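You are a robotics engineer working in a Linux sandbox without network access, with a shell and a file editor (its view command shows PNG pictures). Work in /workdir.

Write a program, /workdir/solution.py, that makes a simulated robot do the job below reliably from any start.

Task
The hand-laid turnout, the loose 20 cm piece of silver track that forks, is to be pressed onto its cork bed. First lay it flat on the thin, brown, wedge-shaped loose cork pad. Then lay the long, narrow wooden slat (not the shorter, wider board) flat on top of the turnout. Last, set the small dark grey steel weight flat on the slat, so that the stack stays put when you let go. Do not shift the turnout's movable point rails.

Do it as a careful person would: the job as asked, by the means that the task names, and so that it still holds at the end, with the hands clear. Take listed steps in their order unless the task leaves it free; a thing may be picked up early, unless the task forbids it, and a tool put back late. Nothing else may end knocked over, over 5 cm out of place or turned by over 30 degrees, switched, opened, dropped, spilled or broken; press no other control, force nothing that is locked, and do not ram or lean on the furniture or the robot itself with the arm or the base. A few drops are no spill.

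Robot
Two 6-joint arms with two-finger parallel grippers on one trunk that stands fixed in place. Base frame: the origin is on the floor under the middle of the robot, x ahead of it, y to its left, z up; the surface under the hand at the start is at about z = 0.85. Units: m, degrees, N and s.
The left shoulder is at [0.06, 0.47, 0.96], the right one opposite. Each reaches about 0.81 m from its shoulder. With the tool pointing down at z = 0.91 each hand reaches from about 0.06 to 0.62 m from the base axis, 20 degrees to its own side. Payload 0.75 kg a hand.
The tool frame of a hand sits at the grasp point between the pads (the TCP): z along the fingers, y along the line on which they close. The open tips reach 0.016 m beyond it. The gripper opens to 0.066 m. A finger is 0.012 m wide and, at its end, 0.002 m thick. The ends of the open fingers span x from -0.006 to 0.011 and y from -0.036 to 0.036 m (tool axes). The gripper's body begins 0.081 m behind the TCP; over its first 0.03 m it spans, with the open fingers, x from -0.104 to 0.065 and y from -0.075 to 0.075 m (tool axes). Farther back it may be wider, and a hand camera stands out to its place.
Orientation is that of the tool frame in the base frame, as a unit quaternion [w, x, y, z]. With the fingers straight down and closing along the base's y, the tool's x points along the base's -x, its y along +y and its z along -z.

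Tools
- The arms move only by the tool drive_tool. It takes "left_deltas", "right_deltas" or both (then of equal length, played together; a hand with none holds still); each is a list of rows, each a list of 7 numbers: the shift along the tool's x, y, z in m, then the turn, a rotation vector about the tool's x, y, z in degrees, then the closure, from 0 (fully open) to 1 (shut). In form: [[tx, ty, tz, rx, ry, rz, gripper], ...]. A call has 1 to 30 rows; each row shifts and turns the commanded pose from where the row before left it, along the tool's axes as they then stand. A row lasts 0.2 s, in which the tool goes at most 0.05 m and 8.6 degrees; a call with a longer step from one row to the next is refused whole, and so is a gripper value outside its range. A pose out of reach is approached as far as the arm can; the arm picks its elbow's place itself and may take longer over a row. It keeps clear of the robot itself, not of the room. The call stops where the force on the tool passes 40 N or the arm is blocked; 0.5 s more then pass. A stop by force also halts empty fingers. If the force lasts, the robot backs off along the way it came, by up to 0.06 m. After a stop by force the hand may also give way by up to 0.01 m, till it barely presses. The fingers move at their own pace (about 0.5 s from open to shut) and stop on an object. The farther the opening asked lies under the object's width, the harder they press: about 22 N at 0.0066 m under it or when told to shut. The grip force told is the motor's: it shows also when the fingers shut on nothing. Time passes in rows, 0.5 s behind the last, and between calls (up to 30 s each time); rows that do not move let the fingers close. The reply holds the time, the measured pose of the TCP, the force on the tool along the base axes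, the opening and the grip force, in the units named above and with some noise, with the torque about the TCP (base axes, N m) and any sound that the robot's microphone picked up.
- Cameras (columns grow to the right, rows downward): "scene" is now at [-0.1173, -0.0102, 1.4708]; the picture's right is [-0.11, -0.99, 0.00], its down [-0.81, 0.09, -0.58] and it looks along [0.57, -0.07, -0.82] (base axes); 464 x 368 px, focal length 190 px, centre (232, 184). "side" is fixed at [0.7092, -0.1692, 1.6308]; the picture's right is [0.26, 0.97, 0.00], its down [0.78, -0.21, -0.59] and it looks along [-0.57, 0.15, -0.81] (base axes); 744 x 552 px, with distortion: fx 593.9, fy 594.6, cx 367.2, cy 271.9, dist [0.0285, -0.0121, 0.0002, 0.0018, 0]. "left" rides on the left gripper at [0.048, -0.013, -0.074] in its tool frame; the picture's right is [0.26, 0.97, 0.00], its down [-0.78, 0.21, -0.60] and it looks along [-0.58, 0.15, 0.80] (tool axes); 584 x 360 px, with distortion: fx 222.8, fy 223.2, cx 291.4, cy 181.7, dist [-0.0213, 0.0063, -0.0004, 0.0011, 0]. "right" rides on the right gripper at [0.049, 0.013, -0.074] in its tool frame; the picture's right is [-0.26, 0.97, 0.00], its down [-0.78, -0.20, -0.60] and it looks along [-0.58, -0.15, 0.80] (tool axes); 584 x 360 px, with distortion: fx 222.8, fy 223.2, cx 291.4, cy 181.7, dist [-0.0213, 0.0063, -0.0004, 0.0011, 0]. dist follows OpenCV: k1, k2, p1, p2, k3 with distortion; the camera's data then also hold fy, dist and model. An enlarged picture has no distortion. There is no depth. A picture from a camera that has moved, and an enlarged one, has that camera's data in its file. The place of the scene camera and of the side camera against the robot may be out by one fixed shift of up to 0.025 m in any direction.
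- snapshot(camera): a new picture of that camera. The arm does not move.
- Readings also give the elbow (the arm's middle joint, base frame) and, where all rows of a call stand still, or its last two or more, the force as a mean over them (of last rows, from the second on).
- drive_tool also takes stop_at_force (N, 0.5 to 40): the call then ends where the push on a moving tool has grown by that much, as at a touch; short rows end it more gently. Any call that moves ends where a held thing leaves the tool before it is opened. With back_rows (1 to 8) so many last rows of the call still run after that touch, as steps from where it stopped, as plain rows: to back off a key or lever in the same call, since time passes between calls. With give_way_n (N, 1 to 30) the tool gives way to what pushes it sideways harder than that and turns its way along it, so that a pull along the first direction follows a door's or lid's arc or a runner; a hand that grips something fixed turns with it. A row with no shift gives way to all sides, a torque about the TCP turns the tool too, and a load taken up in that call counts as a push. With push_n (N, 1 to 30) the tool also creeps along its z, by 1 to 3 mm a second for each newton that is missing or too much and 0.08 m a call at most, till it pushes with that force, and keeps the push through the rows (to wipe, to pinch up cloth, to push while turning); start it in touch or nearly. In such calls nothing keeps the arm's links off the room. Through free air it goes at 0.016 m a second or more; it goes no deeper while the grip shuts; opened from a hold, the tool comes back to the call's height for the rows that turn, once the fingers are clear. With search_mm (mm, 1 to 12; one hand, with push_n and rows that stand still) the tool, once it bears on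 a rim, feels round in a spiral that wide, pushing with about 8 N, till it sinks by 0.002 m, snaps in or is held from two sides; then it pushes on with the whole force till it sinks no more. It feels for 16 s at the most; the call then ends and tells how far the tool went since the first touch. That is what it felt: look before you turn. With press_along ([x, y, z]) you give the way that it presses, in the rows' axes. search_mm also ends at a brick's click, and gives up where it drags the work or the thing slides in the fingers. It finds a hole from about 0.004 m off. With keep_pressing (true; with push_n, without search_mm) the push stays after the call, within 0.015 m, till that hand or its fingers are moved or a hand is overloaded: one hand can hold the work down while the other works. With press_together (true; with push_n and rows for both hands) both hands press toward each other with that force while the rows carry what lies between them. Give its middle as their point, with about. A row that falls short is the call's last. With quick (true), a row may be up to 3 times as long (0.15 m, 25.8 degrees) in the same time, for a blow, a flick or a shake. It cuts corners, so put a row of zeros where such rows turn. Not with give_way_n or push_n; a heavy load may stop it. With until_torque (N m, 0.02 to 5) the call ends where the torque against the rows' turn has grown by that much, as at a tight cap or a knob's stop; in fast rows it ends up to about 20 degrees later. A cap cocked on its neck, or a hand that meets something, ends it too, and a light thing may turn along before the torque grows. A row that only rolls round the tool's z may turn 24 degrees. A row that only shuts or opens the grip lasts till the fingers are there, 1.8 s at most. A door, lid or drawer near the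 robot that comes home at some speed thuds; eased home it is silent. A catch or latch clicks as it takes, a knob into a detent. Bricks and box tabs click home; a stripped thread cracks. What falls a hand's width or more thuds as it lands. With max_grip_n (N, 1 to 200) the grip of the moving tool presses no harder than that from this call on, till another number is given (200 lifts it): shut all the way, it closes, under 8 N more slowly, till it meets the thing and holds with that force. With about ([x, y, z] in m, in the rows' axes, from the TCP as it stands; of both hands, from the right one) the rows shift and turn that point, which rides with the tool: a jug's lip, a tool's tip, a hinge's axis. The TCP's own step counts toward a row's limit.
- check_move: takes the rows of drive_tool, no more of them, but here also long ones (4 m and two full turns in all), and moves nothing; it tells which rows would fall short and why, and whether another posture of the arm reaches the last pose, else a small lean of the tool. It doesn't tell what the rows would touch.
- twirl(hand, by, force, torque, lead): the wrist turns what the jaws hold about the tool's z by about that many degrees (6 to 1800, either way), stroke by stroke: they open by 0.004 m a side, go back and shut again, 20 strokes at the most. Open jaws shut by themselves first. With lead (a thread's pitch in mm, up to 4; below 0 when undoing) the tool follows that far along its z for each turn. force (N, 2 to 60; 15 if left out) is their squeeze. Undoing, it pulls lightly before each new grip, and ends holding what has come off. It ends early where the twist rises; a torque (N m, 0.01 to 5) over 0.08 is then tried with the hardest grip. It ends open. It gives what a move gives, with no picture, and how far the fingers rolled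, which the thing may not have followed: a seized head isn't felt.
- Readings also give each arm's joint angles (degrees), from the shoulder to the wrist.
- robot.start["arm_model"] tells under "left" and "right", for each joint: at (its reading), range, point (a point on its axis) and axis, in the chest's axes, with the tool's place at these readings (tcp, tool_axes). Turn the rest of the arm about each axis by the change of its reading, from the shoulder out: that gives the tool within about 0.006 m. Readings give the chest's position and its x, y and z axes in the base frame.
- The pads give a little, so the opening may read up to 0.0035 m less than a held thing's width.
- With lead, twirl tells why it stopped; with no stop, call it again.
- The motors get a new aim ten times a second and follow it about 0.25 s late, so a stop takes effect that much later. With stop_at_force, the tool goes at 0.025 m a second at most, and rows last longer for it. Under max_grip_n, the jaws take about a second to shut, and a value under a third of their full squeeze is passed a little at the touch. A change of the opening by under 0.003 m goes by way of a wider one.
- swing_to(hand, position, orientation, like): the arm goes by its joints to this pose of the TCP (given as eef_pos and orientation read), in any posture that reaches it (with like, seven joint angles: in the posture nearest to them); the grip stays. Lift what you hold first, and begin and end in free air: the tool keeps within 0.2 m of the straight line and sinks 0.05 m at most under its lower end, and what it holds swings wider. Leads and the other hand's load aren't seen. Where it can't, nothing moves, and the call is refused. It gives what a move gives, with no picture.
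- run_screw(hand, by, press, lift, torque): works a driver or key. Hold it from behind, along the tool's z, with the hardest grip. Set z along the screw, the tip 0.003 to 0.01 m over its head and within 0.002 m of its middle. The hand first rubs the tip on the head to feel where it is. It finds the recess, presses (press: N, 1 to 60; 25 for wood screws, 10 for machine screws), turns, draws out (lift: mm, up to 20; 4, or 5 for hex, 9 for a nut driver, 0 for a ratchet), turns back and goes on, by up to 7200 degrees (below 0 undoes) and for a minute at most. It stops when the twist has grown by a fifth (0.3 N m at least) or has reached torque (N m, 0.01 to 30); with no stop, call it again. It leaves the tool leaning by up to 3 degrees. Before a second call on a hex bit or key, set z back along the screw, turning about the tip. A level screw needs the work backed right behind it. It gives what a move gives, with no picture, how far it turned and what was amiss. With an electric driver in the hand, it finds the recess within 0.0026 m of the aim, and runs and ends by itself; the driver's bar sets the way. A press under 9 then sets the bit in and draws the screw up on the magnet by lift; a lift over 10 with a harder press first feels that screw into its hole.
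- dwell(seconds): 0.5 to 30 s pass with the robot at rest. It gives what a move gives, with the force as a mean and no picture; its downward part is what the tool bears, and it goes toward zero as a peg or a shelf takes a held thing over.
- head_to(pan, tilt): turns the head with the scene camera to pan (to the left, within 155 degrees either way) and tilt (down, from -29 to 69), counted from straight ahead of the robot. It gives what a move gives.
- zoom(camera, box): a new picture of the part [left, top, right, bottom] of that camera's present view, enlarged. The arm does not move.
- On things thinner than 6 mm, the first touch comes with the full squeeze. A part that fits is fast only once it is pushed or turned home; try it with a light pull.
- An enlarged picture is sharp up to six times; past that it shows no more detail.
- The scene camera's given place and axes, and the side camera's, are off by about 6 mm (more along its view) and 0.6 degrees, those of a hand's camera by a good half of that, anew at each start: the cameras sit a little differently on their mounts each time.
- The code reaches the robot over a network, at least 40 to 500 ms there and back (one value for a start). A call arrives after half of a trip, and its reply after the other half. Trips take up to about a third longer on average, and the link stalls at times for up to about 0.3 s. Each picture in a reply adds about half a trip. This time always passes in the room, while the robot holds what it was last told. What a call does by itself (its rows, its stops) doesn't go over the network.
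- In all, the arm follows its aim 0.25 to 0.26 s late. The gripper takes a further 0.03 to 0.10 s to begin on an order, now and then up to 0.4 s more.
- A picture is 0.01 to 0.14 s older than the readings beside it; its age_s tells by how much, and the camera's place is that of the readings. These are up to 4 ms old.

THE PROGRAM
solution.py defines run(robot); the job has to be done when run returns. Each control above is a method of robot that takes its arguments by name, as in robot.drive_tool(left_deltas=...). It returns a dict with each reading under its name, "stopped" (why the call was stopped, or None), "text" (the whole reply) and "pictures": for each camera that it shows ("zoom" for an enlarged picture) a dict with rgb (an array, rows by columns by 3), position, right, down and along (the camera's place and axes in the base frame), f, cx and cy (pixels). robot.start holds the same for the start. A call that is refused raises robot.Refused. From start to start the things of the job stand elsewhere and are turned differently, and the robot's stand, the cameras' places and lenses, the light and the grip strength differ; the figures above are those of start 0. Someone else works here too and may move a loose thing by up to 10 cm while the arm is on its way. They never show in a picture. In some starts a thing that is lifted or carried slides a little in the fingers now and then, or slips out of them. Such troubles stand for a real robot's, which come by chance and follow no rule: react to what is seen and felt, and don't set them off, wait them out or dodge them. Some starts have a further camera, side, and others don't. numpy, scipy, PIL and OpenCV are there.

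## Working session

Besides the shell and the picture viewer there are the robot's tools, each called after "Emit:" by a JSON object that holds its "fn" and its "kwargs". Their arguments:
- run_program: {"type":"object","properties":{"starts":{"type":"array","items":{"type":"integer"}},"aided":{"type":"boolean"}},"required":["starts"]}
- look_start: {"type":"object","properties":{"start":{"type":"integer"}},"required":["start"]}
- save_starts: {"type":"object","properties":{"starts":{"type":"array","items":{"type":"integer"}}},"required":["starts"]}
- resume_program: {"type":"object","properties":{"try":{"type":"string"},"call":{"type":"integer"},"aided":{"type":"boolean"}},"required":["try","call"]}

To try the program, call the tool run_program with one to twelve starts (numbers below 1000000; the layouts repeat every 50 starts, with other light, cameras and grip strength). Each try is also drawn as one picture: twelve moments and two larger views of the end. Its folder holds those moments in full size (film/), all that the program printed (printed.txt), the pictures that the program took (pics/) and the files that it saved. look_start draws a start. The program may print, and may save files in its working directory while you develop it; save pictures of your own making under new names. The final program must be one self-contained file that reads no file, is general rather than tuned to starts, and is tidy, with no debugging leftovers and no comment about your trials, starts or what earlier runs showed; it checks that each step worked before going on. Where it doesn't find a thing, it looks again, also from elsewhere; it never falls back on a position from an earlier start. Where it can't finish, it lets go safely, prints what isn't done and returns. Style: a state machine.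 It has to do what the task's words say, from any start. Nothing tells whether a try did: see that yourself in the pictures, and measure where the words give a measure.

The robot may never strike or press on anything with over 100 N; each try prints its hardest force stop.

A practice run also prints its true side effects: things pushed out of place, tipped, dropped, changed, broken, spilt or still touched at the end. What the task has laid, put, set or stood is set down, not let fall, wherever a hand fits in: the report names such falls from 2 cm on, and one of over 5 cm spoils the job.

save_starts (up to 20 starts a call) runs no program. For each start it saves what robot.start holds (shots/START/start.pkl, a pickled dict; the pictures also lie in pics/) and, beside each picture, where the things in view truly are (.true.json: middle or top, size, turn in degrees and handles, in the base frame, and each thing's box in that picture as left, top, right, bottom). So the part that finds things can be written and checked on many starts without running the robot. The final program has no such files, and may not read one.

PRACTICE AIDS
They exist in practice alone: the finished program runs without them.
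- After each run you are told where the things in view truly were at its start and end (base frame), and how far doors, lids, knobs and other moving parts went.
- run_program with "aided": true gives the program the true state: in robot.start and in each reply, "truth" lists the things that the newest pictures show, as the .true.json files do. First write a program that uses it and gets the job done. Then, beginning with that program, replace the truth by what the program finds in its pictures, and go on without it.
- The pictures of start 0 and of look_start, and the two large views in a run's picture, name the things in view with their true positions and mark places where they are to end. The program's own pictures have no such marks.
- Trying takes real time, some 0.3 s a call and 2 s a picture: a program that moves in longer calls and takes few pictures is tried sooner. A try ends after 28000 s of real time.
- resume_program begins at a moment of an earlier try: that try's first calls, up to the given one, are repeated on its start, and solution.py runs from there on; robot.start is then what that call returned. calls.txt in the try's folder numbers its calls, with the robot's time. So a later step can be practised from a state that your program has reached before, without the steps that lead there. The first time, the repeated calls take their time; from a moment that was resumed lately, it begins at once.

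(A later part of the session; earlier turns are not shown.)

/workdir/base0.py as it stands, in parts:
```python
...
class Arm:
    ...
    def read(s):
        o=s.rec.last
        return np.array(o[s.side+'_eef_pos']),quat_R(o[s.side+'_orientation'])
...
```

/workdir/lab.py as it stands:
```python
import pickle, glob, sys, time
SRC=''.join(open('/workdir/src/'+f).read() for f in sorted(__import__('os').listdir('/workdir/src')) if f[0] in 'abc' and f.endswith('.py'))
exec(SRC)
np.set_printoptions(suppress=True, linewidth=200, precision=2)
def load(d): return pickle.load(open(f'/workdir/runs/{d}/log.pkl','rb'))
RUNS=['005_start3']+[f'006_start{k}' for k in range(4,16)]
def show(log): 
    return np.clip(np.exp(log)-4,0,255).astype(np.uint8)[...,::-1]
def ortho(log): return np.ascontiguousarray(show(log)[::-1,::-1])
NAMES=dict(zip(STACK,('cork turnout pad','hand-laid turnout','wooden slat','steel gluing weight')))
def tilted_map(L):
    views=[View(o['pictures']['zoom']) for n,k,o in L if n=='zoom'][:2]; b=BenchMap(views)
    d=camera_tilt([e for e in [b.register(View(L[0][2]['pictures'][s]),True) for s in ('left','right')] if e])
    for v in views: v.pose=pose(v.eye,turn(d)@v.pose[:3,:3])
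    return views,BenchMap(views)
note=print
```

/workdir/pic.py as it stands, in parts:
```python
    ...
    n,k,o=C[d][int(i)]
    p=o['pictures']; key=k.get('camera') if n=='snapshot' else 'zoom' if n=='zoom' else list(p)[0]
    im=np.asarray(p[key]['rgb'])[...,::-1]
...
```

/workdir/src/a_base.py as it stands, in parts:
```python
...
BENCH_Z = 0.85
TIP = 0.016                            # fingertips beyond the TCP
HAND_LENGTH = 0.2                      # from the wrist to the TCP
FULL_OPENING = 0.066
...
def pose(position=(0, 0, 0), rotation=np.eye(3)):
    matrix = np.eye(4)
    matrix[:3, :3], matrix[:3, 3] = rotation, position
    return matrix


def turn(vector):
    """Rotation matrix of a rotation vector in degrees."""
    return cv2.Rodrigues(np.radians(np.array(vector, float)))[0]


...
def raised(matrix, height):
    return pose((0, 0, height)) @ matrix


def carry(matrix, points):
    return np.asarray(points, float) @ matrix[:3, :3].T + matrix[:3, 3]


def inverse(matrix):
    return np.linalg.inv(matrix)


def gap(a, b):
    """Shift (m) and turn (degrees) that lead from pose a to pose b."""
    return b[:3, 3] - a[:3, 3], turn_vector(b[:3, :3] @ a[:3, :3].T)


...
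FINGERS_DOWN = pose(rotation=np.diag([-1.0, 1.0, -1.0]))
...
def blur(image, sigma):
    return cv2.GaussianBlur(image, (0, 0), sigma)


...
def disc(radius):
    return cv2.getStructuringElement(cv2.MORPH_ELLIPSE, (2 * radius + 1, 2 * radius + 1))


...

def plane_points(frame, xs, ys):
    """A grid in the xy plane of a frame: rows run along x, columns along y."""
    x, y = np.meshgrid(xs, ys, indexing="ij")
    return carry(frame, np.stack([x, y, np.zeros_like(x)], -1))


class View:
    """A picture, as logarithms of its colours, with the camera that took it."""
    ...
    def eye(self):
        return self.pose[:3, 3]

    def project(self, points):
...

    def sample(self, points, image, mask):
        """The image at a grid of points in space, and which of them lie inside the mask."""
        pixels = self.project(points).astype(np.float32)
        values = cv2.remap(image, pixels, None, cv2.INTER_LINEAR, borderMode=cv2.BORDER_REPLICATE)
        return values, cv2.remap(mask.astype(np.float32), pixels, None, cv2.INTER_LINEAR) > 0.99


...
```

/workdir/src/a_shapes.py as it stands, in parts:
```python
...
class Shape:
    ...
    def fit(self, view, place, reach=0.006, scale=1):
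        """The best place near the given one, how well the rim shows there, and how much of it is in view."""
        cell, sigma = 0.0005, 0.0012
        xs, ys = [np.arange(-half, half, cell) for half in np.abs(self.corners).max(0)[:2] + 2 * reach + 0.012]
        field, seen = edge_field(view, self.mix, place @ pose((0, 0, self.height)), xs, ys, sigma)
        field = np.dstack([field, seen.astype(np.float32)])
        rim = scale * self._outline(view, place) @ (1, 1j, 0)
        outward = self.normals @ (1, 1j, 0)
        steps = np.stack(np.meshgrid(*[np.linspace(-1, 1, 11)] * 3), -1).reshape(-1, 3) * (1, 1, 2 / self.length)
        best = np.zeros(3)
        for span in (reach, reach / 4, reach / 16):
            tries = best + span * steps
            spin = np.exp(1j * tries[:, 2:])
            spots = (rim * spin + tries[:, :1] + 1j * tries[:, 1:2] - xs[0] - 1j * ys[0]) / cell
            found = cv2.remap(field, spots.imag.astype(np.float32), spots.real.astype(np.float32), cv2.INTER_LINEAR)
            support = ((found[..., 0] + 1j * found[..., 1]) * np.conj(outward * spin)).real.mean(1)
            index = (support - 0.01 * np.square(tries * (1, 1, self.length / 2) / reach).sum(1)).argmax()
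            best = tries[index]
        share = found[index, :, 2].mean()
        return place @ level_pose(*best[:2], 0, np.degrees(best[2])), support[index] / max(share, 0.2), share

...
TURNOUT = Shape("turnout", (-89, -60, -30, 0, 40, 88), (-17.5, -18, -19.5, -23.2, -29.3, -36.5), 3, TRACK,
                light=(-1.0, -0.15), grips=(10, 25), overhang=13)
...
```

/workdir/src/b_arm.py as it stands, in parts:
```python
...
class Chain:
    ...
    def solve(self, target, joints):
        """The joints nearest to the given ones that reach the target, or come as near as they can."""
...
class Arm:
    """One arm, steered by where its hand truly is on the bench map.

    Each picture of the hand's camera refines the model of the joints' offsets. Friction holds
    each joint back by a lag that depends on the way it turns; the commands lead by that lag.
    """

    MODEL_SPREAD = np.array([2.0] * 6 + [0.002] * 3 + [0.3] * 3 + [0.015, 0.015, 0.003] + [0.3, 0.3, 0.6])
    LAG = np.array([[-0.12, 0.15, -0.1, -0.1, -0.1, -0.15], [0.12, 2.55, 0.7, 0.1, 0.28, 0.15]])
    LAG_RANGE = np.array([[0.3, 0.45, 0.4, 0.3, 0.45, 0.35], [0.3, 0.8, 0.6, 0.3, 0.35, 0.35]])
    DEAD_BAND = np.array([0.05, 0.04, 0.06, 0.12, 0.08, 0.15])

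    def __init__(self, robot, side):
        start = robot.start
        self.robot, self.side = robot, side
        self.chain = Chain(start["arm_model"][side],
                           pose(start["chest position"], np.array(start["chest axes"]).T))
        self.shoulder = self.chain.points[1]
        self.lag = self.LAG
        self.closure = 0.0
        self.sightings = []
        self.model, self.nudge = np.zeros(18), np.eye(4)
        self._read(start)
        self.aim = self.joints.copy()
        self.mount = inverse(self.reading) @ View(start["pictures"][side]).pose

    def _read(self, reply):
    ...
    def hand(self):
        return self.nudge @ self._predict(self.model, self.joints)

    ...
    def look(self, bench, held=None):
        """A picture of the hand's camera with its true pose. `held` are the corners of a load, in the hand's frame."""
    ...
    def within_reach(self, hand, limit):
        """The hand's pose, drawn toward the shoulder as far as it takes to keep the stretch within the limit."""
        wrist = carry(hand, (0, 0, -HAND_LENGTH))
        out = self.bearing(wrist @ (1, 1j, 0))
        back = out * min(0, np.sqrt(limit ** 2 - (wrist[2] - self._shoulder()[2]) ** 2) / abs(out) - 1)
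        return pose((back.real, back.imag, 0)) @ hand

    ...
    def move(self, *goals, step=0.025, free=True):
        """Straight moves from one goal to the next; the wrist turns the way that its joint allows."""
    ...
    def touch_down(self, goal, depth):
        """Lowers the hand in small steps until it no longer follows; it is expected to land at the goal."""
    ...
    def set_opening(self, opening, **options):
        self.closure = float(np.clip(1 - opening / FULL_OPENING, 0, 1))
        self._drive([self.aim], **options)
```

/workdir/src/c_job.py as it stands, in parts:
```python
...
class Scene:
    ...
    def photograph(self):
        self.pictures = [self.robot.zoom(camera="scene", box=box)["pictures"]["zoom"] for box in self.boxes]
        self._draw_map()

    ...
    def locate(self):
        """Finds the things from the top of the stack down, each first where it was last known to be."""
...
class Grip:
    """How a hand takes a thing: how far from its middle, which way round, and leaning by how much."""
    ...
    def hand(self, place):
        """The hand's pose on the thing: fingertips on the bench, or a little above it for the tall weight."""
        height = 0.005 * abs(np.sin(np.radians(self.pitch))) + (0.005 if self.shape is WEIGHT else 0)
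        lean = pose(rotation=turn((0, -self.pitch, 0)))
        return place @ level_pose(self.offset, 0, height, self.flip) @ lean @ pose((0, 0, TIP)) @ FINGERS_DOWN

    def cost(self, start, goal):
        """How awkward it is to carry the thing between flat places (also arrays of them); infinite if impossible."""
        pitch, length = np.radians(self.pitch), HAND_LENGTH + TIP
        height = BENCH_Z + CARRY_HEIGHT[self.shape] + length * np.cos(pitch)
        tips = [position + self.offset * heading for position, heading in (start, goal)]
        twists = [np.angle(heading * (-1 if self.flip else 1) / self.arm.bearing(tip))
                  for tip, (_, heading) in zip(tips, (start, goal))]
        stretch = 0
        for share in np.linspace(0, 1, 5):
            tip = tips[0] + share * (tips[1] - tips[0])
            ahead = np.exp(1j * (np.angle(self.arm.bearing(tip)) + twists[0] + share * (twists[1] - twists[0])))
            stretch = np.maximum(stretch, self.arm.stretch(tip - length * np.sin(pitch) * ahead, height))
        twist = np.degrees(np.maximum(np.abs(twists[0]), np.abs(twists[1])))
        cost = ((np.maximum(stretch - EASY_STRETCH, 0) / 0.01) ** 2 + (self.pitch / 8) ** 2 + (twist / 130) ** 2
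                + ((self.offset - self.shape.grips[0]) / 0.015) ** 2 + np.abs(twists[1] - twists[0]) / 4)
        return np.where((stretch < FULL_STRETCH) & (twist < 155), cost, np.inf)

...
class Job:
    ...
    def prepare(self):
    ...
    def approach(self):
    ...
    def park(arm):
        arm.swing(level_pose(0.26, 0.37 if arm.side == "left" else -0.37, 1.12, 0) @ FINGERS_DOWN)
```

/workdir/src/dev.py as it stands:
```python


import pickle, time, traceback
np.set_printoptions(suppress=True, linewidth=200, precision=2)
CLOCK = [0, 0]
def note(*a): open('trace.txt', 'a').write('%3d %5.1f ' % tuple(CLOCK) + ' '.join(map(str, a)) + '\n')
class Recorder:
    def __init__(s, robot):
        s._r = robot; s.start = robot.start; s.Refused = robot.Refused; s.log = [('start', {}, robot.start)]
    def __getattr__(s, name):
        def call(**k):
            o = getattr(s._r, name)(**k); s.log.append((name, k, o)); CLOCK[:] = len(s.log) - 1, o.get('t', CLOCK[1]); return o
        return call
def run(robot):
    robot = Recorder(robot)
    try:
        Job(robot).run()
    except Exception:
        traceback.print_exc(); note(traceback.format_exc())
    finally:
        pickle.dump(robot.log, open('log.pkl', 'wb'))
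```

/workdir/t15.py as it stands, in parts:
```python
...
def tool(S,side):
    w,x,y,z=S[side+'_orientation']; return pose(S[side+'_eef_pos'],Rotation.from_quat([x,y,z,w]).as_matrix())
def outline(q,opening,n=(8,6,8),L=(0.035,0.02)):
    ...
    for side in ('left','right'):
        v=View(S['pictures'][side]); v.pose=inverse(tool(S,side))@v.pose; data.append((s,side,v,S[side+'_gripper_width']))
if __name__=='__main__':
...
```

View /workdir/v/f2.png

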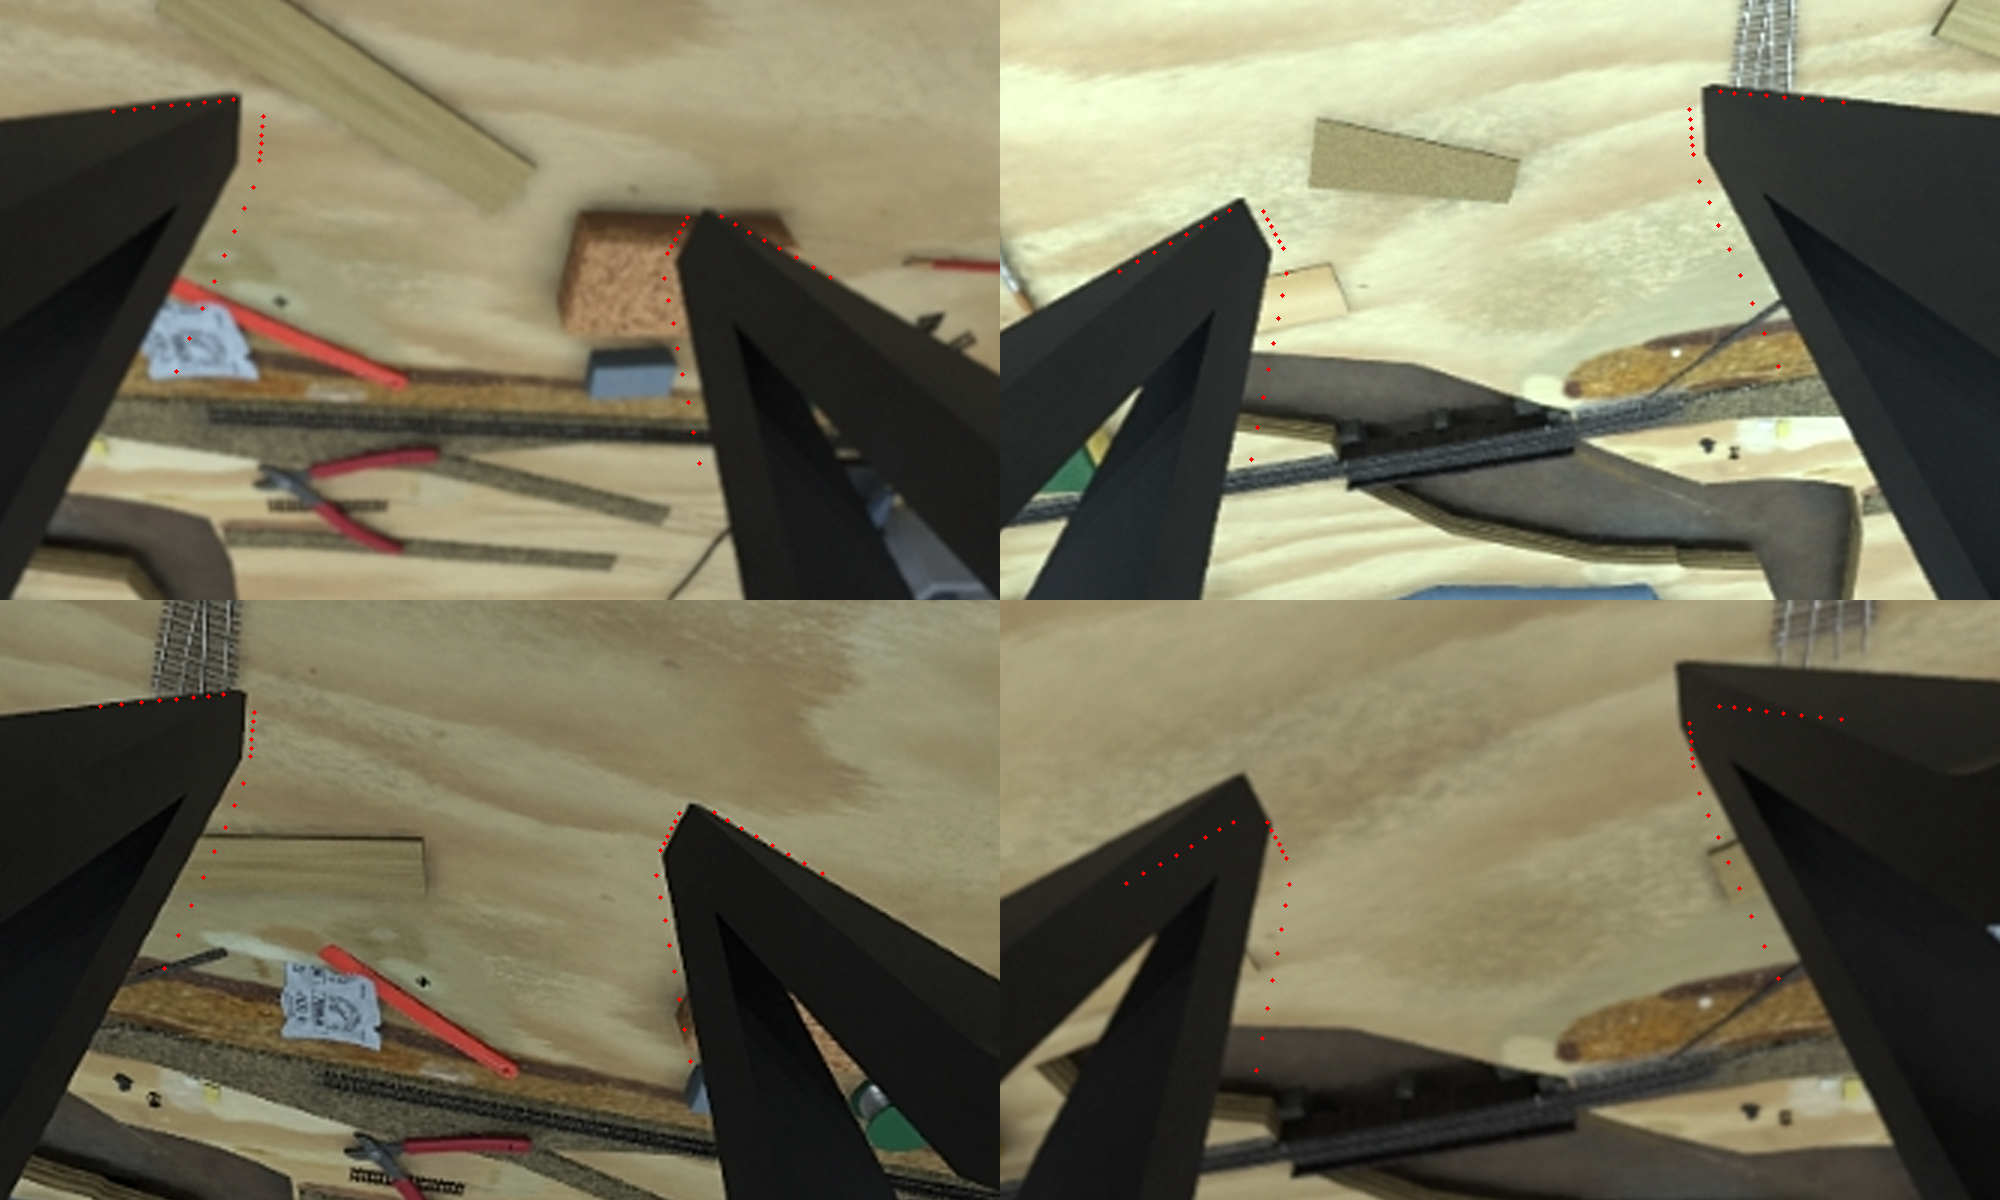

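```bash
cd /workdir && cat > t16.py <<'E'
import sys; sys.argv=sys.argv[:1]
__name__='x'; exec(open('t15.py').read())
def field(view,sigma):
    g=blur(np.exp(view.log).mean(2),sigma); 
    st=np.stack([cv2.Sobel(g,-1,1,0),cv2.Sobel(g,-1,0,1)],-1)
    m=cv2.dilate(np.linalg.norm(st,axis=2),disc(int(2*sigma)))
    dark=cv2.erode(g,disc(int(3*sigma)))
    return (st/np.hypot(m,3*dark/sigma)[...,None]).astype(np.float32)
def normals(v,P,n=(8,6,8)):
    p=v.project(P); out=[];i=0
    for s in (1,-1):
        for k,m in enumerate(n):
            d=p[i+m-1]-p[i]; d/=np.linalg.norm(d); 
            if k==0: d=-d
            out+=[np.array([d[1],-d[0]])*-s]*m; i+=m
    return np.array(out)
def fit(v,q,o):
    P=outline(q,o); N=normals(v,P); best=np.zeros(3)
    steps=np.stack(np.meshgrid(*[np.linspace(-1,1,11)]*3),-1).reshape(-1,3)
    for span,sig in ((0.011,3),(0.003,1.5),(0.0008,1.2)):
        F=field(v,sig); T=best+span*steps
        px=v.project(P+T[:,None]).astype(np.float32)
        s=(cv2.remap(F,px,None,cv2.INTER_LINEAR)*N).sum(2).mean(1); best=T[s.argmax()]
    return best,s.max()
def edges(v,P,N):
    g=blur(np.exp(v.log).mean(2),0.8); u=np.arange(-5,5.01,0.25)
    p=v.project(P); px=(p[:,None]+N[:,None]*u[:,None]).astype(np.float32)
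    pr=cv2.remap(g,px,None,cv2.INTER_CUBIC); d=np.gradient(pr,axis=1); d=np.maximum(d-0.5*d.max(1,keepdims=True),0)
    return p+N*((d*u).sum(1)/(d.sum(1)+1e-9))[:,None]
q=np.array([0.12,0,0.2,0.5,0.002,0.006,0.016,0.001])
for it in range(3):
    R=[fit(v,q,o) for s,side,v,o in data]
    obs=[]
    for (s,side,v,o),(t,sc) in zip(data,R):
        P=outline(q,o)+t; N=normals(v,P); obs.append((edges(v,P,N),N))
    def res1(q,x,v,o,E,N):
        r=((v.project(carry(pose(x[:3]*1e-3,turn(x[3:])),outline(q,o)))-E)*N).sum(1)
        return r
    X=[np.r_[t*1e3,0,0,0] for t,_ in R]
    from scipy.sparse import lil_matrix
    n=len(data); m=44+6
    def res(z):
        q=z[:8]*[1,1,1,1,1e-3,1e-3,1e-3,1e-3]; q[1]=0
        return np.concatenate([np.r_[res1(q,z[8+6*i:14+6*i],d[2],d[3],*obs[i])/0.2,z[8+6*i:14+6*i]/[3,3,3,.3,.3,.3]] for i,d in enumerate(data)])
    Sp=lil_matrix((n*m,8+6*n)); Sp[:,:8]=1
    for i in range(n): Sp[i*m:(i+1)*m,8+6*i:14+6*i]=1
    z=least_squares(res,np.r_[q*[1,1,1,1,1e3,1e3,1e3,1e3],np.concatenate(X)],jac_sparsity=Sp,loss='soft_l1',max_nfev=40).x
    q=z[:8]*[1,1,1,1,1e-3,1e-3,1e-3,1e-3]; q[1]=0
    r=res(z).reshape(n,m)[:,:44]*0.2
    print(np.round(z[:8],3),'med res',np.median(abs(r)),'scores',np.percentile([s for _,s in R],[0,10,50]))
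X=z[8:].reshape(-1,6); print(X.mean(0),X.std(0)); print(np.median(r,0))
T=np.array([t for t,_ in R])*1e3; print((T-X[:,:3]).std(0),(T-X[:,:3]).mean(0),abs(T-X[:,:3]).max(0))
for d in ('007_start0','007_start2','007_start5','007_start6'):
    S=load(d)[0][2]
    for side in ('left','right'):
        v=View(S['pictures'][side]); v.pose=inverse(tool(S,side))@v.pose; t,sc=fit(v,q,S[side+'_gripper_width']); print(d,side,t*1e3,sc)
E
time python3 t16.py; for s in 0 2 5 6; do echo $s; python3 tr.py 007_start$s 0 400 | grep -E "opening|PLAN" | sed -E 's/.*(PLAN \w+ \w+).*pitch (-?[0-9]+).*/\1 \2/; s/<<.*//'; done
```

```text
[ 0.08  0.    0.24  0.4   3.03  6.03 14.85  0.46] med res 1.4709699099788556 scores [0.04 0.05 0.07]
[ 0.03  0.    0.31  0.23  4.21  6.18 13.61 -0.14] med res 1.3802912962878402 scores [0.04 0.05 0.07]
[-0.02  0.    0.34  0.15  4.54  6.68 12.79 -0.58] med res 1.3861614236001638 scores [0.05 0.07 0.1 ]
[ 3.58  0.94 -5.84 -0.13  0.02 -0.2 ] [ 6.87 10.14  7.25  1.    1.32  0.82]
[-0.6  -0.23  0.05 -0.04 -0.02 -0.14 -0.09  0.12 -0.07 -0.22 -0.26  0.29  0.44  0.43  0.06 -0.1   0.15 -0.17 -0.14 -0.08  0.04 -0.28 -0.59 -0.03  0.06  0.03  0.01 -0.06  0.09 -0.01  0.01 -0.12  0.04
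  0.16  0.07 -0.12 -0.06 -0.03 -0.01  0.23 -0.28  0.3   0.69 -0.3 ]
[0.45 0.45 1.09] [ 0.12  0.02 -0.11] [1.09 1.   3.31]
007_start0 left [ 5.   10.24 -6.76] 0.09611809392143393
007_start0 right [ 9.12 -6.44 -9.72] 0.09554473521494572
007_start2 left [ 5.84 13.28 -8.2 ] 0.14123138046204808
007_start2 right [  8.36  -6.88 -10.12] 0.11346980429609266
007_start5 left [  5.56  12.2  -10.4 ] 0.13543875621698673
007_start5 right [10.56 -9.84 -3.8 ] 0.11918010660100128
007_start6 left [-10.52   3.4   11.04] 0.09401573113518397
007_start6 right [  3.04 -10.16 -11.  ] 0.14439992033790808
0
PLAN turnout right 0
PLAN turnout right 0
26 drive  opening 21.7 [ 0.46 0.09 -2.9 ]  
PLAN slat left 0
60 drive  opening 30.9 [ 1.61 -0.51 -5.88]  
PLAN slat right 0
90 drive  opening 30.9 [-2.5 1.89 -3.67]  
2
PLAN turnout right 0
16 drive  opening 22.1 [0.04 1.86 1.13]  
PLAN turnout right 0
44 drive  opening 21.3 [1.69 1.09 0.77]  
PLAN slat left 0
71 drive  opening 30.8 [ 1.2 -0.4 2.4]  
PLAN slat right 0
94 drive  opening 30.6 [ 1.19 -1.75 1.22]  
PLAN weight left 0
124 drive  opening 24.6 [-0.32 -0.81 -0.38]  
PLAN weight right 0
150 drive  opening 24.8 [-0.74 0.77 -2.77]
PLAN weight right 0
169 drive  opening 24.5 [0.35 1.55 0.24]  
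5
PLAN turnout right 0
14 drive  opening 21.2 [ 1.12 -2.24 4.02]  
PLAN slat left 0
42 drive  opening 31.0 [ 0.05 0.09 -3.54]  
PLAN slat right 0
70 drive  opening 31.2 [ 1.36 -0.98 4.17]  
PLAN turnout left 0
PLAN turnout left 0
PLAN turnout left 24
118 drive  opening 27.7 [1.11 1.3 1.12]
6
PLAN turnout right 8
16 drive  opening 17.1 [2.2 1.9 4.93] ;TROUBLE the turnout is not properly between the fingers ;recover  
PLAN turnout right 16
37 drive  opening 19.5 [0.61 1.05 5.68]  
PLAN turnout right 16
PLAN turnout right 0
59 drive  opening 19.4 [0.23 1. 4.95]  
PLAN slat left 0
88 drive  opening 30.8 [ 0. -2.26 1.84]  
PLAN turnout right 0
108 drive  opening 1.7 [0.26 1.07 4.55] ;TROUBLE the turnout is not properly between the fingers  
real	1m8.354s
user	1m6.788s
sys	0m1.761s
```

```bash
cd /workdir && sed -i 's/out+=\[np.array(\[d\[1\],-d\[0\]\])\*-s\]\*m/out+=[np.array([d[1],-d[0]])*s]*m/' t16.py && time python3 t16.py
```

```text
[ 0.17  0.    0.26  0.21 -1.3   5.64 19.2   1.72] med res 0.07931075468249471 scores [0.61 0.68 0.72]
[ 0.17  0.    0.26  0.25 -0.28  5.4  19.02  1.45] med res 0.08566250533925257 scores [0.53 0.67 0.75]
[ 0.17  0.    0.26  0.25  0.19  5.35 19.14  1.34] med res 0.0743487974930917 scores [0.55 0.7  0.78]
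[ 1.82 -0.17  0.81  0.03 -0.    0.04] [2.93 1.95 3.48 1.69 0.35 0.57]
[-0.01 -0.03 -0.02  0.    0.01  0.03  0.08 -0.01  0.   -0.01 -0.01  0.    0.01  0.02  0.08 -0.04 -0.01 -0.04 -0.02 -0.01  0.02  0.03 -0.04 -0.02  0.   -0.01  0.   -0.    0.01  0.02 -0.04  0.01  0.
 -0.01  0.    0.02  0.07 -0.02 -0.01 -0.01  0.01  0.02  0.    0.03]
[0.09 0.55 0.2 ] [ 0.05 -0.02  0.02] [0.33 0.92 0.73]
007_start0 left [ 2.36 -1.44 -5.56] 0.6779007274345464
007_start0 right [ 2.36  0.44 -4.72] 0.7802652961170682
007_start2 left [3.96 0.44 2.48] 0.817766421254633
007_start2 right [-0.44 -1.88  0.56] 0.838673386770402
007_start5 left [ 5.44 -2.36 -4.  ] 0.8313546495789947
007_start5 right [ 4.68 -2.2   4.12] 0.7953800239569861
007_start6 left [8.6  2.08 1.48] 0.5600429786566786
007_start6 right [-1.28 -0.6   5.08] 0.7123720233120777
real	0m59.335s
user	0m58.088s
sys	0m1.464s
```

```bash
cd /workdir && cat > t17.py <<'E'
src=open('t16.py').read().split("q=np.array([0.12")[0]; exec(src)
q=np.array([0.17,0,0.26,0.3,0.001,0.0055,0.016,0.0003])
K=np.array([1,1,1,1,1e-3,1e-3,1e-3,1e-3])
def res1(q,x,v,o,E,N): return ((v.project(carry(pose(x[:3]*1e-3,turn(x[3:])),outline(q,o)))-E)*N).sum(1)
R=[fit(v,q,o) for s,side,v,o in data]; X=np.array([np.r_[t*1e3,0,0,0] for t,_ in R])
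for it in range(4):
    obs=[]
    for (s,side,v,o),x in zip(data,X):
        P=carry(pose(x[:3]*1e-3,turn(x[3:])),outline(q,o)); N=normals(v,P); obs.append((edges(v,P,N),N))
    free=[0,2,3,4,5,7]; H=0;G=0;parts=[]
    for i,(s,side,v,o) in enumerate(data):
        def f(z):
            qq=q.copy(); qq[free]+=z[:6]*K[free]; return res1(qq,X[i]+z[6:],v,o,*obs[i])
        r=f(np.zeros(12)); J=np.stack([(f(np.eye(12)[k]*1e-3)-r)/1e-3 for k in range(12)],1)
        w=1/0.3**2/(1+(r/(0.3 if it else 2))**2); A=J.T@(J*w[:,None]); b=-J.T@(w*r); pr=1/np.array([3,3,3,.3,.3,.3])**2
        A[6:,6:]+=np.diag(pr); b[6:]-=pr*X[i]; C=A[:6,6:]@np.linalg.inv(A[6:,6:]); H=H+A[:6,:6]-C@A[6:,:6]; G=G+b[:6]-C@b[6:]; parts.append((A,b,r))
    dq=np.linalg.solve(H,G); q[free]+=dq*K[free]
    for i,(A,b,r) in enumerate(parts): X[i]+=np.linalg.solve(A[6:,6:],b[6:]-A[6:,:6]@dq)
    print(np.round(q/K,3).tolist(),np.median([abs(p[2]) for p in parts]),X.mean(0),X.std(0))
print(X[::2].mean(0),X[1::2].mean(0))
R=[fit(v,q,o) for s,side,v,o in data]
T=np.array([t for t,_ in R])*1e3; print((T-X[:,:3]).std(0),(T-X[:,:3]).mean(0),abs(T-X[:,:3]).max(0),np.percentile([s for _,s in R],[0,10,50]))
for d in ('007_start0','007_start2','007_start5','007_start6'):
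    L=load(d)
    for side in ('left','right'):
        for S in [L[0][2]]+[o for n,k,o in L if n=='snapshot' and k['camera']==side][:2]:
            if side+'_gripper_width' not in S: continue
            v=View(S['pictures'][side]); v.pose=inverse(tool(S,side))@v.pose; t,sc=fit(v,q,S[side+'_gripper_width']); print(d,side,t*1e3,round(sc,2),S[side+'_gripper_width'],v.pose[:3,3]*1e3)
E
time python3 t17.py
```

```text
[0.172, 0.0, 0.242, 0.3, -2.933, 5.618, 16.0, 0.542] 0.4863354336453519 [ 3.46 -0.19  1.62 -0.01  0.01  0.01] [2.8  1.98 3.36 1.15 0.19 0.2 ]
[0.173, 0.0, 0.246, 0.312, -3.514, 5.659, 16.0, 0.547] 0.17694886536392002 [ 3.56 -0.19  1.6  -0.01  0.01  0.02] [2.8  1.97 3.38 0.97 0.12 0.26]
[0.175, 0.0, 0.243, 0.327, -3.644, 5.658, 16.0, 0.554] 0.1288286355667096 [ 3.59 -0.19  1.6  -0.01  0.01  0.01] [2.8  1.97 3.39 0.91 0.11 0.28]
[0.177, 0.0, 0.241, 0.336, -3.669, 5.652, 16.0, 0.557] 0.12905463658737854 [ 3.61 -0.19  1.59 -0.01  0.01  0.01] [2.81 1.97 3.39 0.87 0.11 0.29]
[ 3.76 -0.43  0.88 -0.87  0.01  0.24] [ 3.45  0.05  2.31  0.84  0.02 -0.21]
[0.25 0.39 0.84] [ 0.09 -0.05 -0.42] [1.88 3.   6.59] [0.51 0.62 0.7 ]
007_start0 left [ 4.08 -1.76 -4.52] 0.61 0.0661 [ 48.62 -13.75 -74.25]
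007_start0 right [ 3.96  0.76 -3.68] 0.71 0.0657 [ 47.64  13.16 -73.8 ]
007_start2 left [5.56 0.   3.4 ] 0.74 0.0662 [ 49.17 -12.9  -74.11]
007_start2 right [ 1.28 -1.44  1.52] 0.76 0.066 [ 47.99  12.41 -73.42]
007_start5 left [ 7.04 -2.64 -3.08] 0.75 0.0659 [ 48.27 -13.   -74.32]
007_start5 right [ 6.28 -1.76  4.88] 0.71 0.066 [ 49.21  13.71 -73.52]
007_start6 left [12.36 -1.68 -3.8 ] 0.6 0.066 [ 50.31 -13.87 -72.74]
007_start6 right [ 0.44 -0.16  5.88] 0.62 0.066 [ 47.44  13.06 -73.75]
real	0m28.962s
user	0m23.893s
sys	0m2.527s
```

```bash
cd /workdir && cat > t17.py <<'E'
src=open('t16.py').read().split("q=np.array([0.12")[0]; exec(src)
def outline(q,o,n=(8,6,8),L=(0.03,0.02)):
    opening,side=o; pts=[]
    for s in (1,-1):
        a,c,e=q[0:3] if s*side>0 else q[3:6]; w,g=q[6:8]
        y=opening/2+g; T=0.016; x0=0.003
        A=np.array([x0-w,y,T]);B=np.array([x0+w,y,T]);C=np.array([x0+w+e,y+0.001,T])
        p=[A+np.array([-a,0,-1])*u for u in np.linspace(0.003,L[0],n[0])]+[A+(B-A)*u for u in np.linspace(.2,.8,n[1])]+[C+np.array([c,0.35,-1])*u for u in np.linspace(0.003,L[1],n[2])]
        pts+=[v*(1,s,1) for v in p]
    return np.array(pts)
data=[(s,side,v,(o,1 if side=='left' else -1)) for s,side,v,o in data]
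q=np.array([0.17,0.24,0,0.17,0.24,0,0.0056,0.0005])
K=np.array([1,1,1e-3,1,1,1e-3,1e-3,1e-3])
def res1(q,x,v,o,E,N): return ((v.project(carry(pose(x[:3]*1e-3,turn(x[3:])),outline(q,o)))-E)*N).sum(1)
R=[fit(v,q,o) for s,side,v,o in data]; X=np.array([np.r_[t*1e3,0,0,0] for t,_ in R])
for it in range(7):
    obs=[]
    for (s,side,v,o),x in zip(data,X):
        P=carry(pose(x[:3]*1e-3,turn(x[3:])),outline(q,o)); N=normals(v,P); obs.append((edges(v,P,N),N))
    free=list(range(8)); H=0;G=0;parts=[]; m=8
    for i,(s,side,v,o) in enumerate(data):
        def f(z):
            qq=q.copy(); qq[free]+=z[:m]*K[free]; return res1(qq,X[i]+z[m:],v,o,*obs[i])
        r=f(np.zeros(m+6)); J=np.stack([(f(np.eye(m+6)[k]*1e-3)-r)/1e-3 for k in range(m+6)],1)
        w=1/0.3**2/(1+(r/(0.3 if it>1 else 2))**2); A=J.T@(J*w[:,None]); b=-J.T@(w*r); pr=1/np.array([3,3,3,.25,.25,.25])**2
        A[m:,m:]+=np.diag(pr); b[m:]-=pr*X[i]; C=A[:m,m:]@np.linalg.inv(A[m:,m:]); H=H+A[:m,:m]-C@A[m:,:m]; G=G+b[:m]-C@b[m:]; parts.append((A,b,r))
    dq=np.linalg.solve(H,G); q[free]+=dq*K[free]
    for i,(A,b,r) in enumerate(parts): X[i]+=np.linalg.solve(A[m:,m:],b[m:]-A[m:,:m]@dq)
    print(np.round(q/K,3).tolist(),np.median([abs(p[2]) for p in parts]),X.mean(0),X.std(0))
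print(X[::2].mean(0),X[1::2].mean(0))
R=[fit(v,q,o) for s,side,v,o in data]
T=np.array([t for t,_ in R])*1e3; print((T-X[:,:3]).std(0),(T-X[:,:3]).mean(0),abs(T-X[:,:3]).max(0),np.percentile([s for _,s in R],[0,10,50]))
for d in ('007_start0','007_start2','007_start5','007_start6'):
    L=load(d)
    for side in ('left','right'):
        S=L[0][2]; op=S[side+'_gripper_width']
        v=View(S['pictures'][side]); v.pose=inverse(tool(S,side))@v.pose; t,sc=fit(v,q,(op,1 if side=='left' else -1)); print(d,side,t*1e3,round(sc,2),end=' | ')
        for i in [i for i,(n,k,o) in enumerate(L) if n=='snapshot' and k['camera']==side][:1]:
            S=L[i-1][2]; op=S[side+'_gripper_width']; w=View(L[i][2]['pictures'][side]); w.pose=v.pose;  t,sc=fit(w,q,(op,1 if side=='left' else -1)); print(t*1e3,round(sc,2),op)
E
time python3 t17.py
```

```text
[0.209, 0.225, 1.395, 0.074, 0.231, 1.536, 4.306, -0.048] 0.4861565742760007 [-0.01 -0.17 -0.2   0.01  0.    0.03] [2.86 1.86 3.3  0.24 0.18 0.21]
[0.21, 0.225, 1.323, 0.082, 0.231, 1.542, 4.343, -0.054] 0.096133833516645 [-0.   -0.17 -0.21  0.01  0.    0.03] [2.87 1.86 3.31 0.26 0.19 0.22]
[0.21, 0.225, 1.329, 0.082, 0.231, 1.548, 4.333, -0.054] 0.08105138140786979 [-0.   -0.17 -0.21  0.01  0.    0.03] [2.87 1.87 3.32 0.22 0.15 0.2 ]
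[0.21, 0.225, 1.319, 0.083, 0.231, 1.544, 4.336, -0.053] 0.0781935367466311 [-0.   -0.17 -0.21  0.02  0.    0.03] [2.87 1.87 3.32 0.21 0.14 0.2 ]
[0.21, 0.226, 1.322, 0.083, 0.231, 1.546, 4.334, -0.054] 0.07863643739007785 [-0.   -0.17 -0.21  0.02  0.    0.03] [2.87 1.88 3.32 0.2  0.14 0.2 ]
[0.21, 0.226, 1.319, 0.083, 0.231, 1.543, 4.336, -0.053] 0.07757590004413686 [-0.   -0.17 -0.21  0.02  0.    0.03] [2.87 1.88 3.32 0.2  0.14 0.2 ]
[0.21, 0.225, 1.322, 0.083, 0.231, 1.546, 4.334, -0.054] 0.07769314564610029 [-0.   -0.17 -0.21  0.02  0.    0.03] [2.87 1.88 3.32 0.2  0.14 0.2 ]
[ 0.15 -0.23 -0.91 -0.    0.01  0.03] [-0.15 -0.11  0.49  0.04 -0.01  0.04]
[0.07 0.07 0.14] [ 0.01 -0.   -0.06] [0.16 0.17 0.4 ] [0.74 0.82 0.86]
007_start0 left [ 0.44 -1.6  -6.6 ] 0.74 | [ 0.92 -1.76 -7.4 ] 0.77 0.048
007_start0 right [ 0.32  0.6  -5.16] 0.82 | [ 0.6   0.6  -5.44] 0.7 0.0389
007_start2 left [2.04 0.16 1.76] 0.86 | [2.36 0.   1.12] 0.78 0.0481
007_start2 right [-2.36 -1.6  -0.12] 0.86 | [-1.6  -1.44 -1.52] 0.68 0.0387
007_start5 left [ 3.24 -2.36 -4.12] 0.88 | [ 3.48 -2.48 -4.6 ] 0.8 0.0481
007_start5 right [ 2.8  -1.92  3.2 ] 0.86 | [ 3.24 -1.76  2.32] 0.75 0.0391
007_start6 left [7.04 1.44 1.28] 0.76 | [7.48 1.16 0.  ] 0.7 0.048
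007_start6 right [-3.24 -0.28  4.28] 0.85 | [-2.68 -0.16  3.  ] 0.75 0.039
real	0m34.110s
user	0m31.990s
sys	0m1.930s
```

```bash
cd /workdir && python3 - <<'E'
import re
p='src/a_base.py'; s=open(p).read()
s=s.replace('''TIP = 0.016                            # fingertips beyond the TCP
''','''TIP = np.array([0.003, 0, 0.0165])     # the middle between the fingertips, from the TCP
''')
s=s.replace('''def plane_points(frame, xs, ys):''','''LATTICE = np.stack(np.meshgrid(*[np.linspace(-1, 1, 11)] * 3), -1).reshape(-1, 3)


def plane_points(frame, xs, ys):''')
s=s.replace('''    def sample(self, points, image, mask):''','''    def fit_fingers(self, opening):
        """Moves a hand's camera, placed in the hand's frame, to where the fingers' outline fits; returns how well."""
        edges = []
        for side in (1, -1):
            flare = 0.083 if side * self.eye[1] > 0 else 0.21
            outline = np.array([[(-1.9 - 27 * flare, 0, -14), (-1.3 - 3 * flare, 0, 13)], [(0.4, 0, 16), (5.6, 0, 16)],
                                [(9.5, 2, 13), (13.3, 8, -4)]])
            edges += list(((outline / 1000 + (0, opening / 2, 0)) * (1, side, 1))[:, ::side])
        rim = np.array([np.linspace(*edge, 7) for edge in edges])
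        along = np.diff(self.project(np.array(edges)), axis=1)
        outward = along[..., ::-1] * (1, -1) / np.linalg.norm(along, axis=2, keepdims=True)
        for span, sigma in ((0.011, 3), (0.003, 1.5), (0.0008, 1.2)):
            light = blur(np.exp(self.log).mean(2), sigma)
            steps = np.stack([cv2.Sobel(light, -1, 1, 0), cv2.Sobel(light, -1, 0, 1)], -1)
            strongest = cv2.dilate(np.linalg.norm(steps, axis=2), disc(int(2 * sigma)))
            steps /= np.hypot(strongest, 3 / sigma * cv2.erode(light, disc(int(3 * sigma))))[..., None]
            pixels = self.project(rim.reshape(-1, 3) - span * LATTICE[:, None]).astype(np.float32)
            found = cv2.remap(steps, pixels, None, cv2.INTER_LINEAR).reshape(-1, *rim.shape[:2], 2)
            support = (found * outward).sum(3).mean((1, 2))
            self.pose = pose(span * LATTICE[support.argmax()]) @ self.pose
        return support.max()

    def sample(self, points, image, mask):''')
s=s.replace("(-1.9 - 27 * flare, 0, -14)","(-1.3 - 30 * flare, 0, -14)")
open(p,'w').write(s)
p='src/a_shapes.py'; s=open(p).read()
s=s.replace("steps = np.stack(np.meshgrid(*[np.linspace(-1, 1, 11)] * 3), -1).reshape(-1, 3) * (1, 1, 2 / self.length)","steps = LATTICE * (1, 1, 2 / self.length)")
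open(p,'w').write(s)
p='src/b_arm.py'; s=open(p).read()
s=s.replace('''        self.mount = inverse(self.reading) @ View(start["pictures"][side]).pose
''','''        view = View(start["pictures"][side])
        view.pose = inverse(self.reading) @ view.pose
        note('fingers', side, view.fit_fingers(self.opening))
        self.mount = view.pose
''').replace("[2.0] * 6 + [0.002] * 3","[2.0] * 6 + [0.001] * 3")
open(p,'w').write(s)
p='src/c_job.py'; s=open(p).read()
s=s.replace("@ lean @ pose((0, 0, TIP)) @ FINGERS_DOWN","@ lean @ FINGERS_DOWN @ pose(-TIP)").replace("HAND_LENGTH + TIP","HAND_LENGTH + TIP[2]")
open(p,'w').write(s)
E
cat > t18.py <<'E'
exec(open('lab.py').read())
def tool(S,side):
    w,x,y,z=S[side+'_orientation']; return pose(S[side+'_eef_pos'],Rotation.from_quat([x,y,z,w]).as_matrix())
Ss=[load(d)[0][2] for d in ('007_start0','007_start2','007_start5','007_start6')]+[pickle.load(open(f'shots/{s}/start.pkl','rb')) for s in range(30)]
R=[]
for i,S in enumerate(Ss):
    for side in ('left','right'):
        v=View(S['pictures'][side]); v.pose=inverse(tool(S,side))@v.pose; e=v.eye.copy(); t=time.time(); sc=v.fit_fingers(S[side+'_gripper_width']); R.append(sc)
        if i<4: print(side,(e-v.eye)*1e3,sc,time.time()-t)
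print(np.sort(R)[:8])
E
python3 t18.py
```

```text
left [ 0.28 -1.6  -6.28] 0.7375237658596264 0.13829898834228516
right [ 0.16  0.6  -4.84] 0.8399743899549035 0.15704679489135742
left [1.88 0.16 1.92] 0.8674024826601858 0.15178322792053223
right [-2.52 -1.6   0.16] 0.8724520637317911 0.11767029762268066
left [ 3.24 -2.36 -4.  ] 0.8686161596853408 0.11739611625671387
right [ 2.64 -1.92  3.52] 0.8806014964965139 0.11474013328552246
left [6.88 1.44 0.96] 0.7193981533154262 0.1344594955444336
right [-3.24 -0.28  4.12] 0.8252558627561157 0.1238253116607666
[0.72 0.72 0.72 0.74 0.74 0.8  0.81 0.81]
```

```bash
cd /workdir && cat > src/x_grasp.py <<'E'

def turnout_truth(robot):
    for n,k,o in robot.log[::-1]:
        T={t['name']:t for t in o.get('truth') or []}
        if 'hand-laid turnout' in T:
            t=T['hand-laid turnout']; return np.array([*[1e3*c for c in t['centre']],t['yaw'],1e3*(t['foot_top_z'][1]-t['foot_top_z'][0]),T.get('point blades',{}).get('now',np.nan),1e3*T.get('throw bar',{}).get('now',np.nan)])
VARIANTS=[('g4',10,0),('g7',10,0),('g12',10,0),('stage',10,0),('g7',10,0.7),('g7',25,0),('g7',-30,0),('full',10,0),('full',-30,0)]
class Exp(Job):
    def run(self):
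        self.prepare(); scene=self.scene
        k=int(abs(self.robot.start['left_eef_pos'][0])*1e4)%6
        for how,off,up in VARIANTS[k:6]+VARIANTS[:k]+VARIANTS[6:]:
            try:
                scene.places.pop(TURNOUT,None); scene.locate(); place=scene.places[TURNOUT]
                arm=self.arms[1] if place[1,3]<0.02 else self.arms[0]
                self.grip=Grip(arm,TURNOUT,off/1000,0,0)
                self.approach(); hand=self.grip.hand(place)
                arm.touch_down(hand,0.012); z0=gap(hand,arm.hand)[0]*1e3
                if up: arm.move(raised(arm.hand,up/1000),free=False)
                z1=gap(hand,arm.hand)[0]*1e3
                a=turnout_truth(self.robot); w=np.interp(off,(-89,-60,-30,0,40,88),(17.5,18,19.5,23.2,29.3,36.5))/1000
                if how=='full': arm.set_opening(0,max_grip_n=200)
                elif how=='stage':
                    arm.set_opening(w+0.005,max_grip_n=200); arm.set_opening(w-0.002); arm.set_opening(w-0.006)
                else: arm.set_opening(0,max_grip_n=float(how[1:]))
                b=turnout_truth(self.robot); op=arm.opening; gf=self.robot.log[-1][2][arm.side+'_grasp_force']
                arm.look(scene.bench); base=arm.hand
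                arm.move(raised(base,0.008),raised(base,0.03),step=0.012); c=turnout_truth(self.robot); op2=arm.opening
                arm.move(raised(base,0.004),step=0.012); arm.touch_down(base,0.012); d=turnout_truth(self.robot)
                arm.set_opening(0.04); e=turnout_truth(self.robot)
                print(how,off,up,'z %.1f %.1f'%(z0[2],z1[2]),'open %.1f %.1f F %.1f'%(op*1e3,op2*1e3,gf),'close',b-a,'lift',c-b,'down',d-c,'open',e-d,'bar',e[-1])
            except Exception as t: print(how,off,up,'FAILED',t); arm.set_opening(0.04)
            arm.move(raised(arm.hand,0.03),arm.within_reach(raised(arm.hand,0.09),0.585),step=0.02); self.park(arm); scene.photograph()
Job=Exp
E
cat src/a_base.py src/a_shapes.py src/b_arm.py src/c_job.py src/dev.py src/x_grasp.py > solution.py; python3 -c "import solution"
```

```text
(no output)
```

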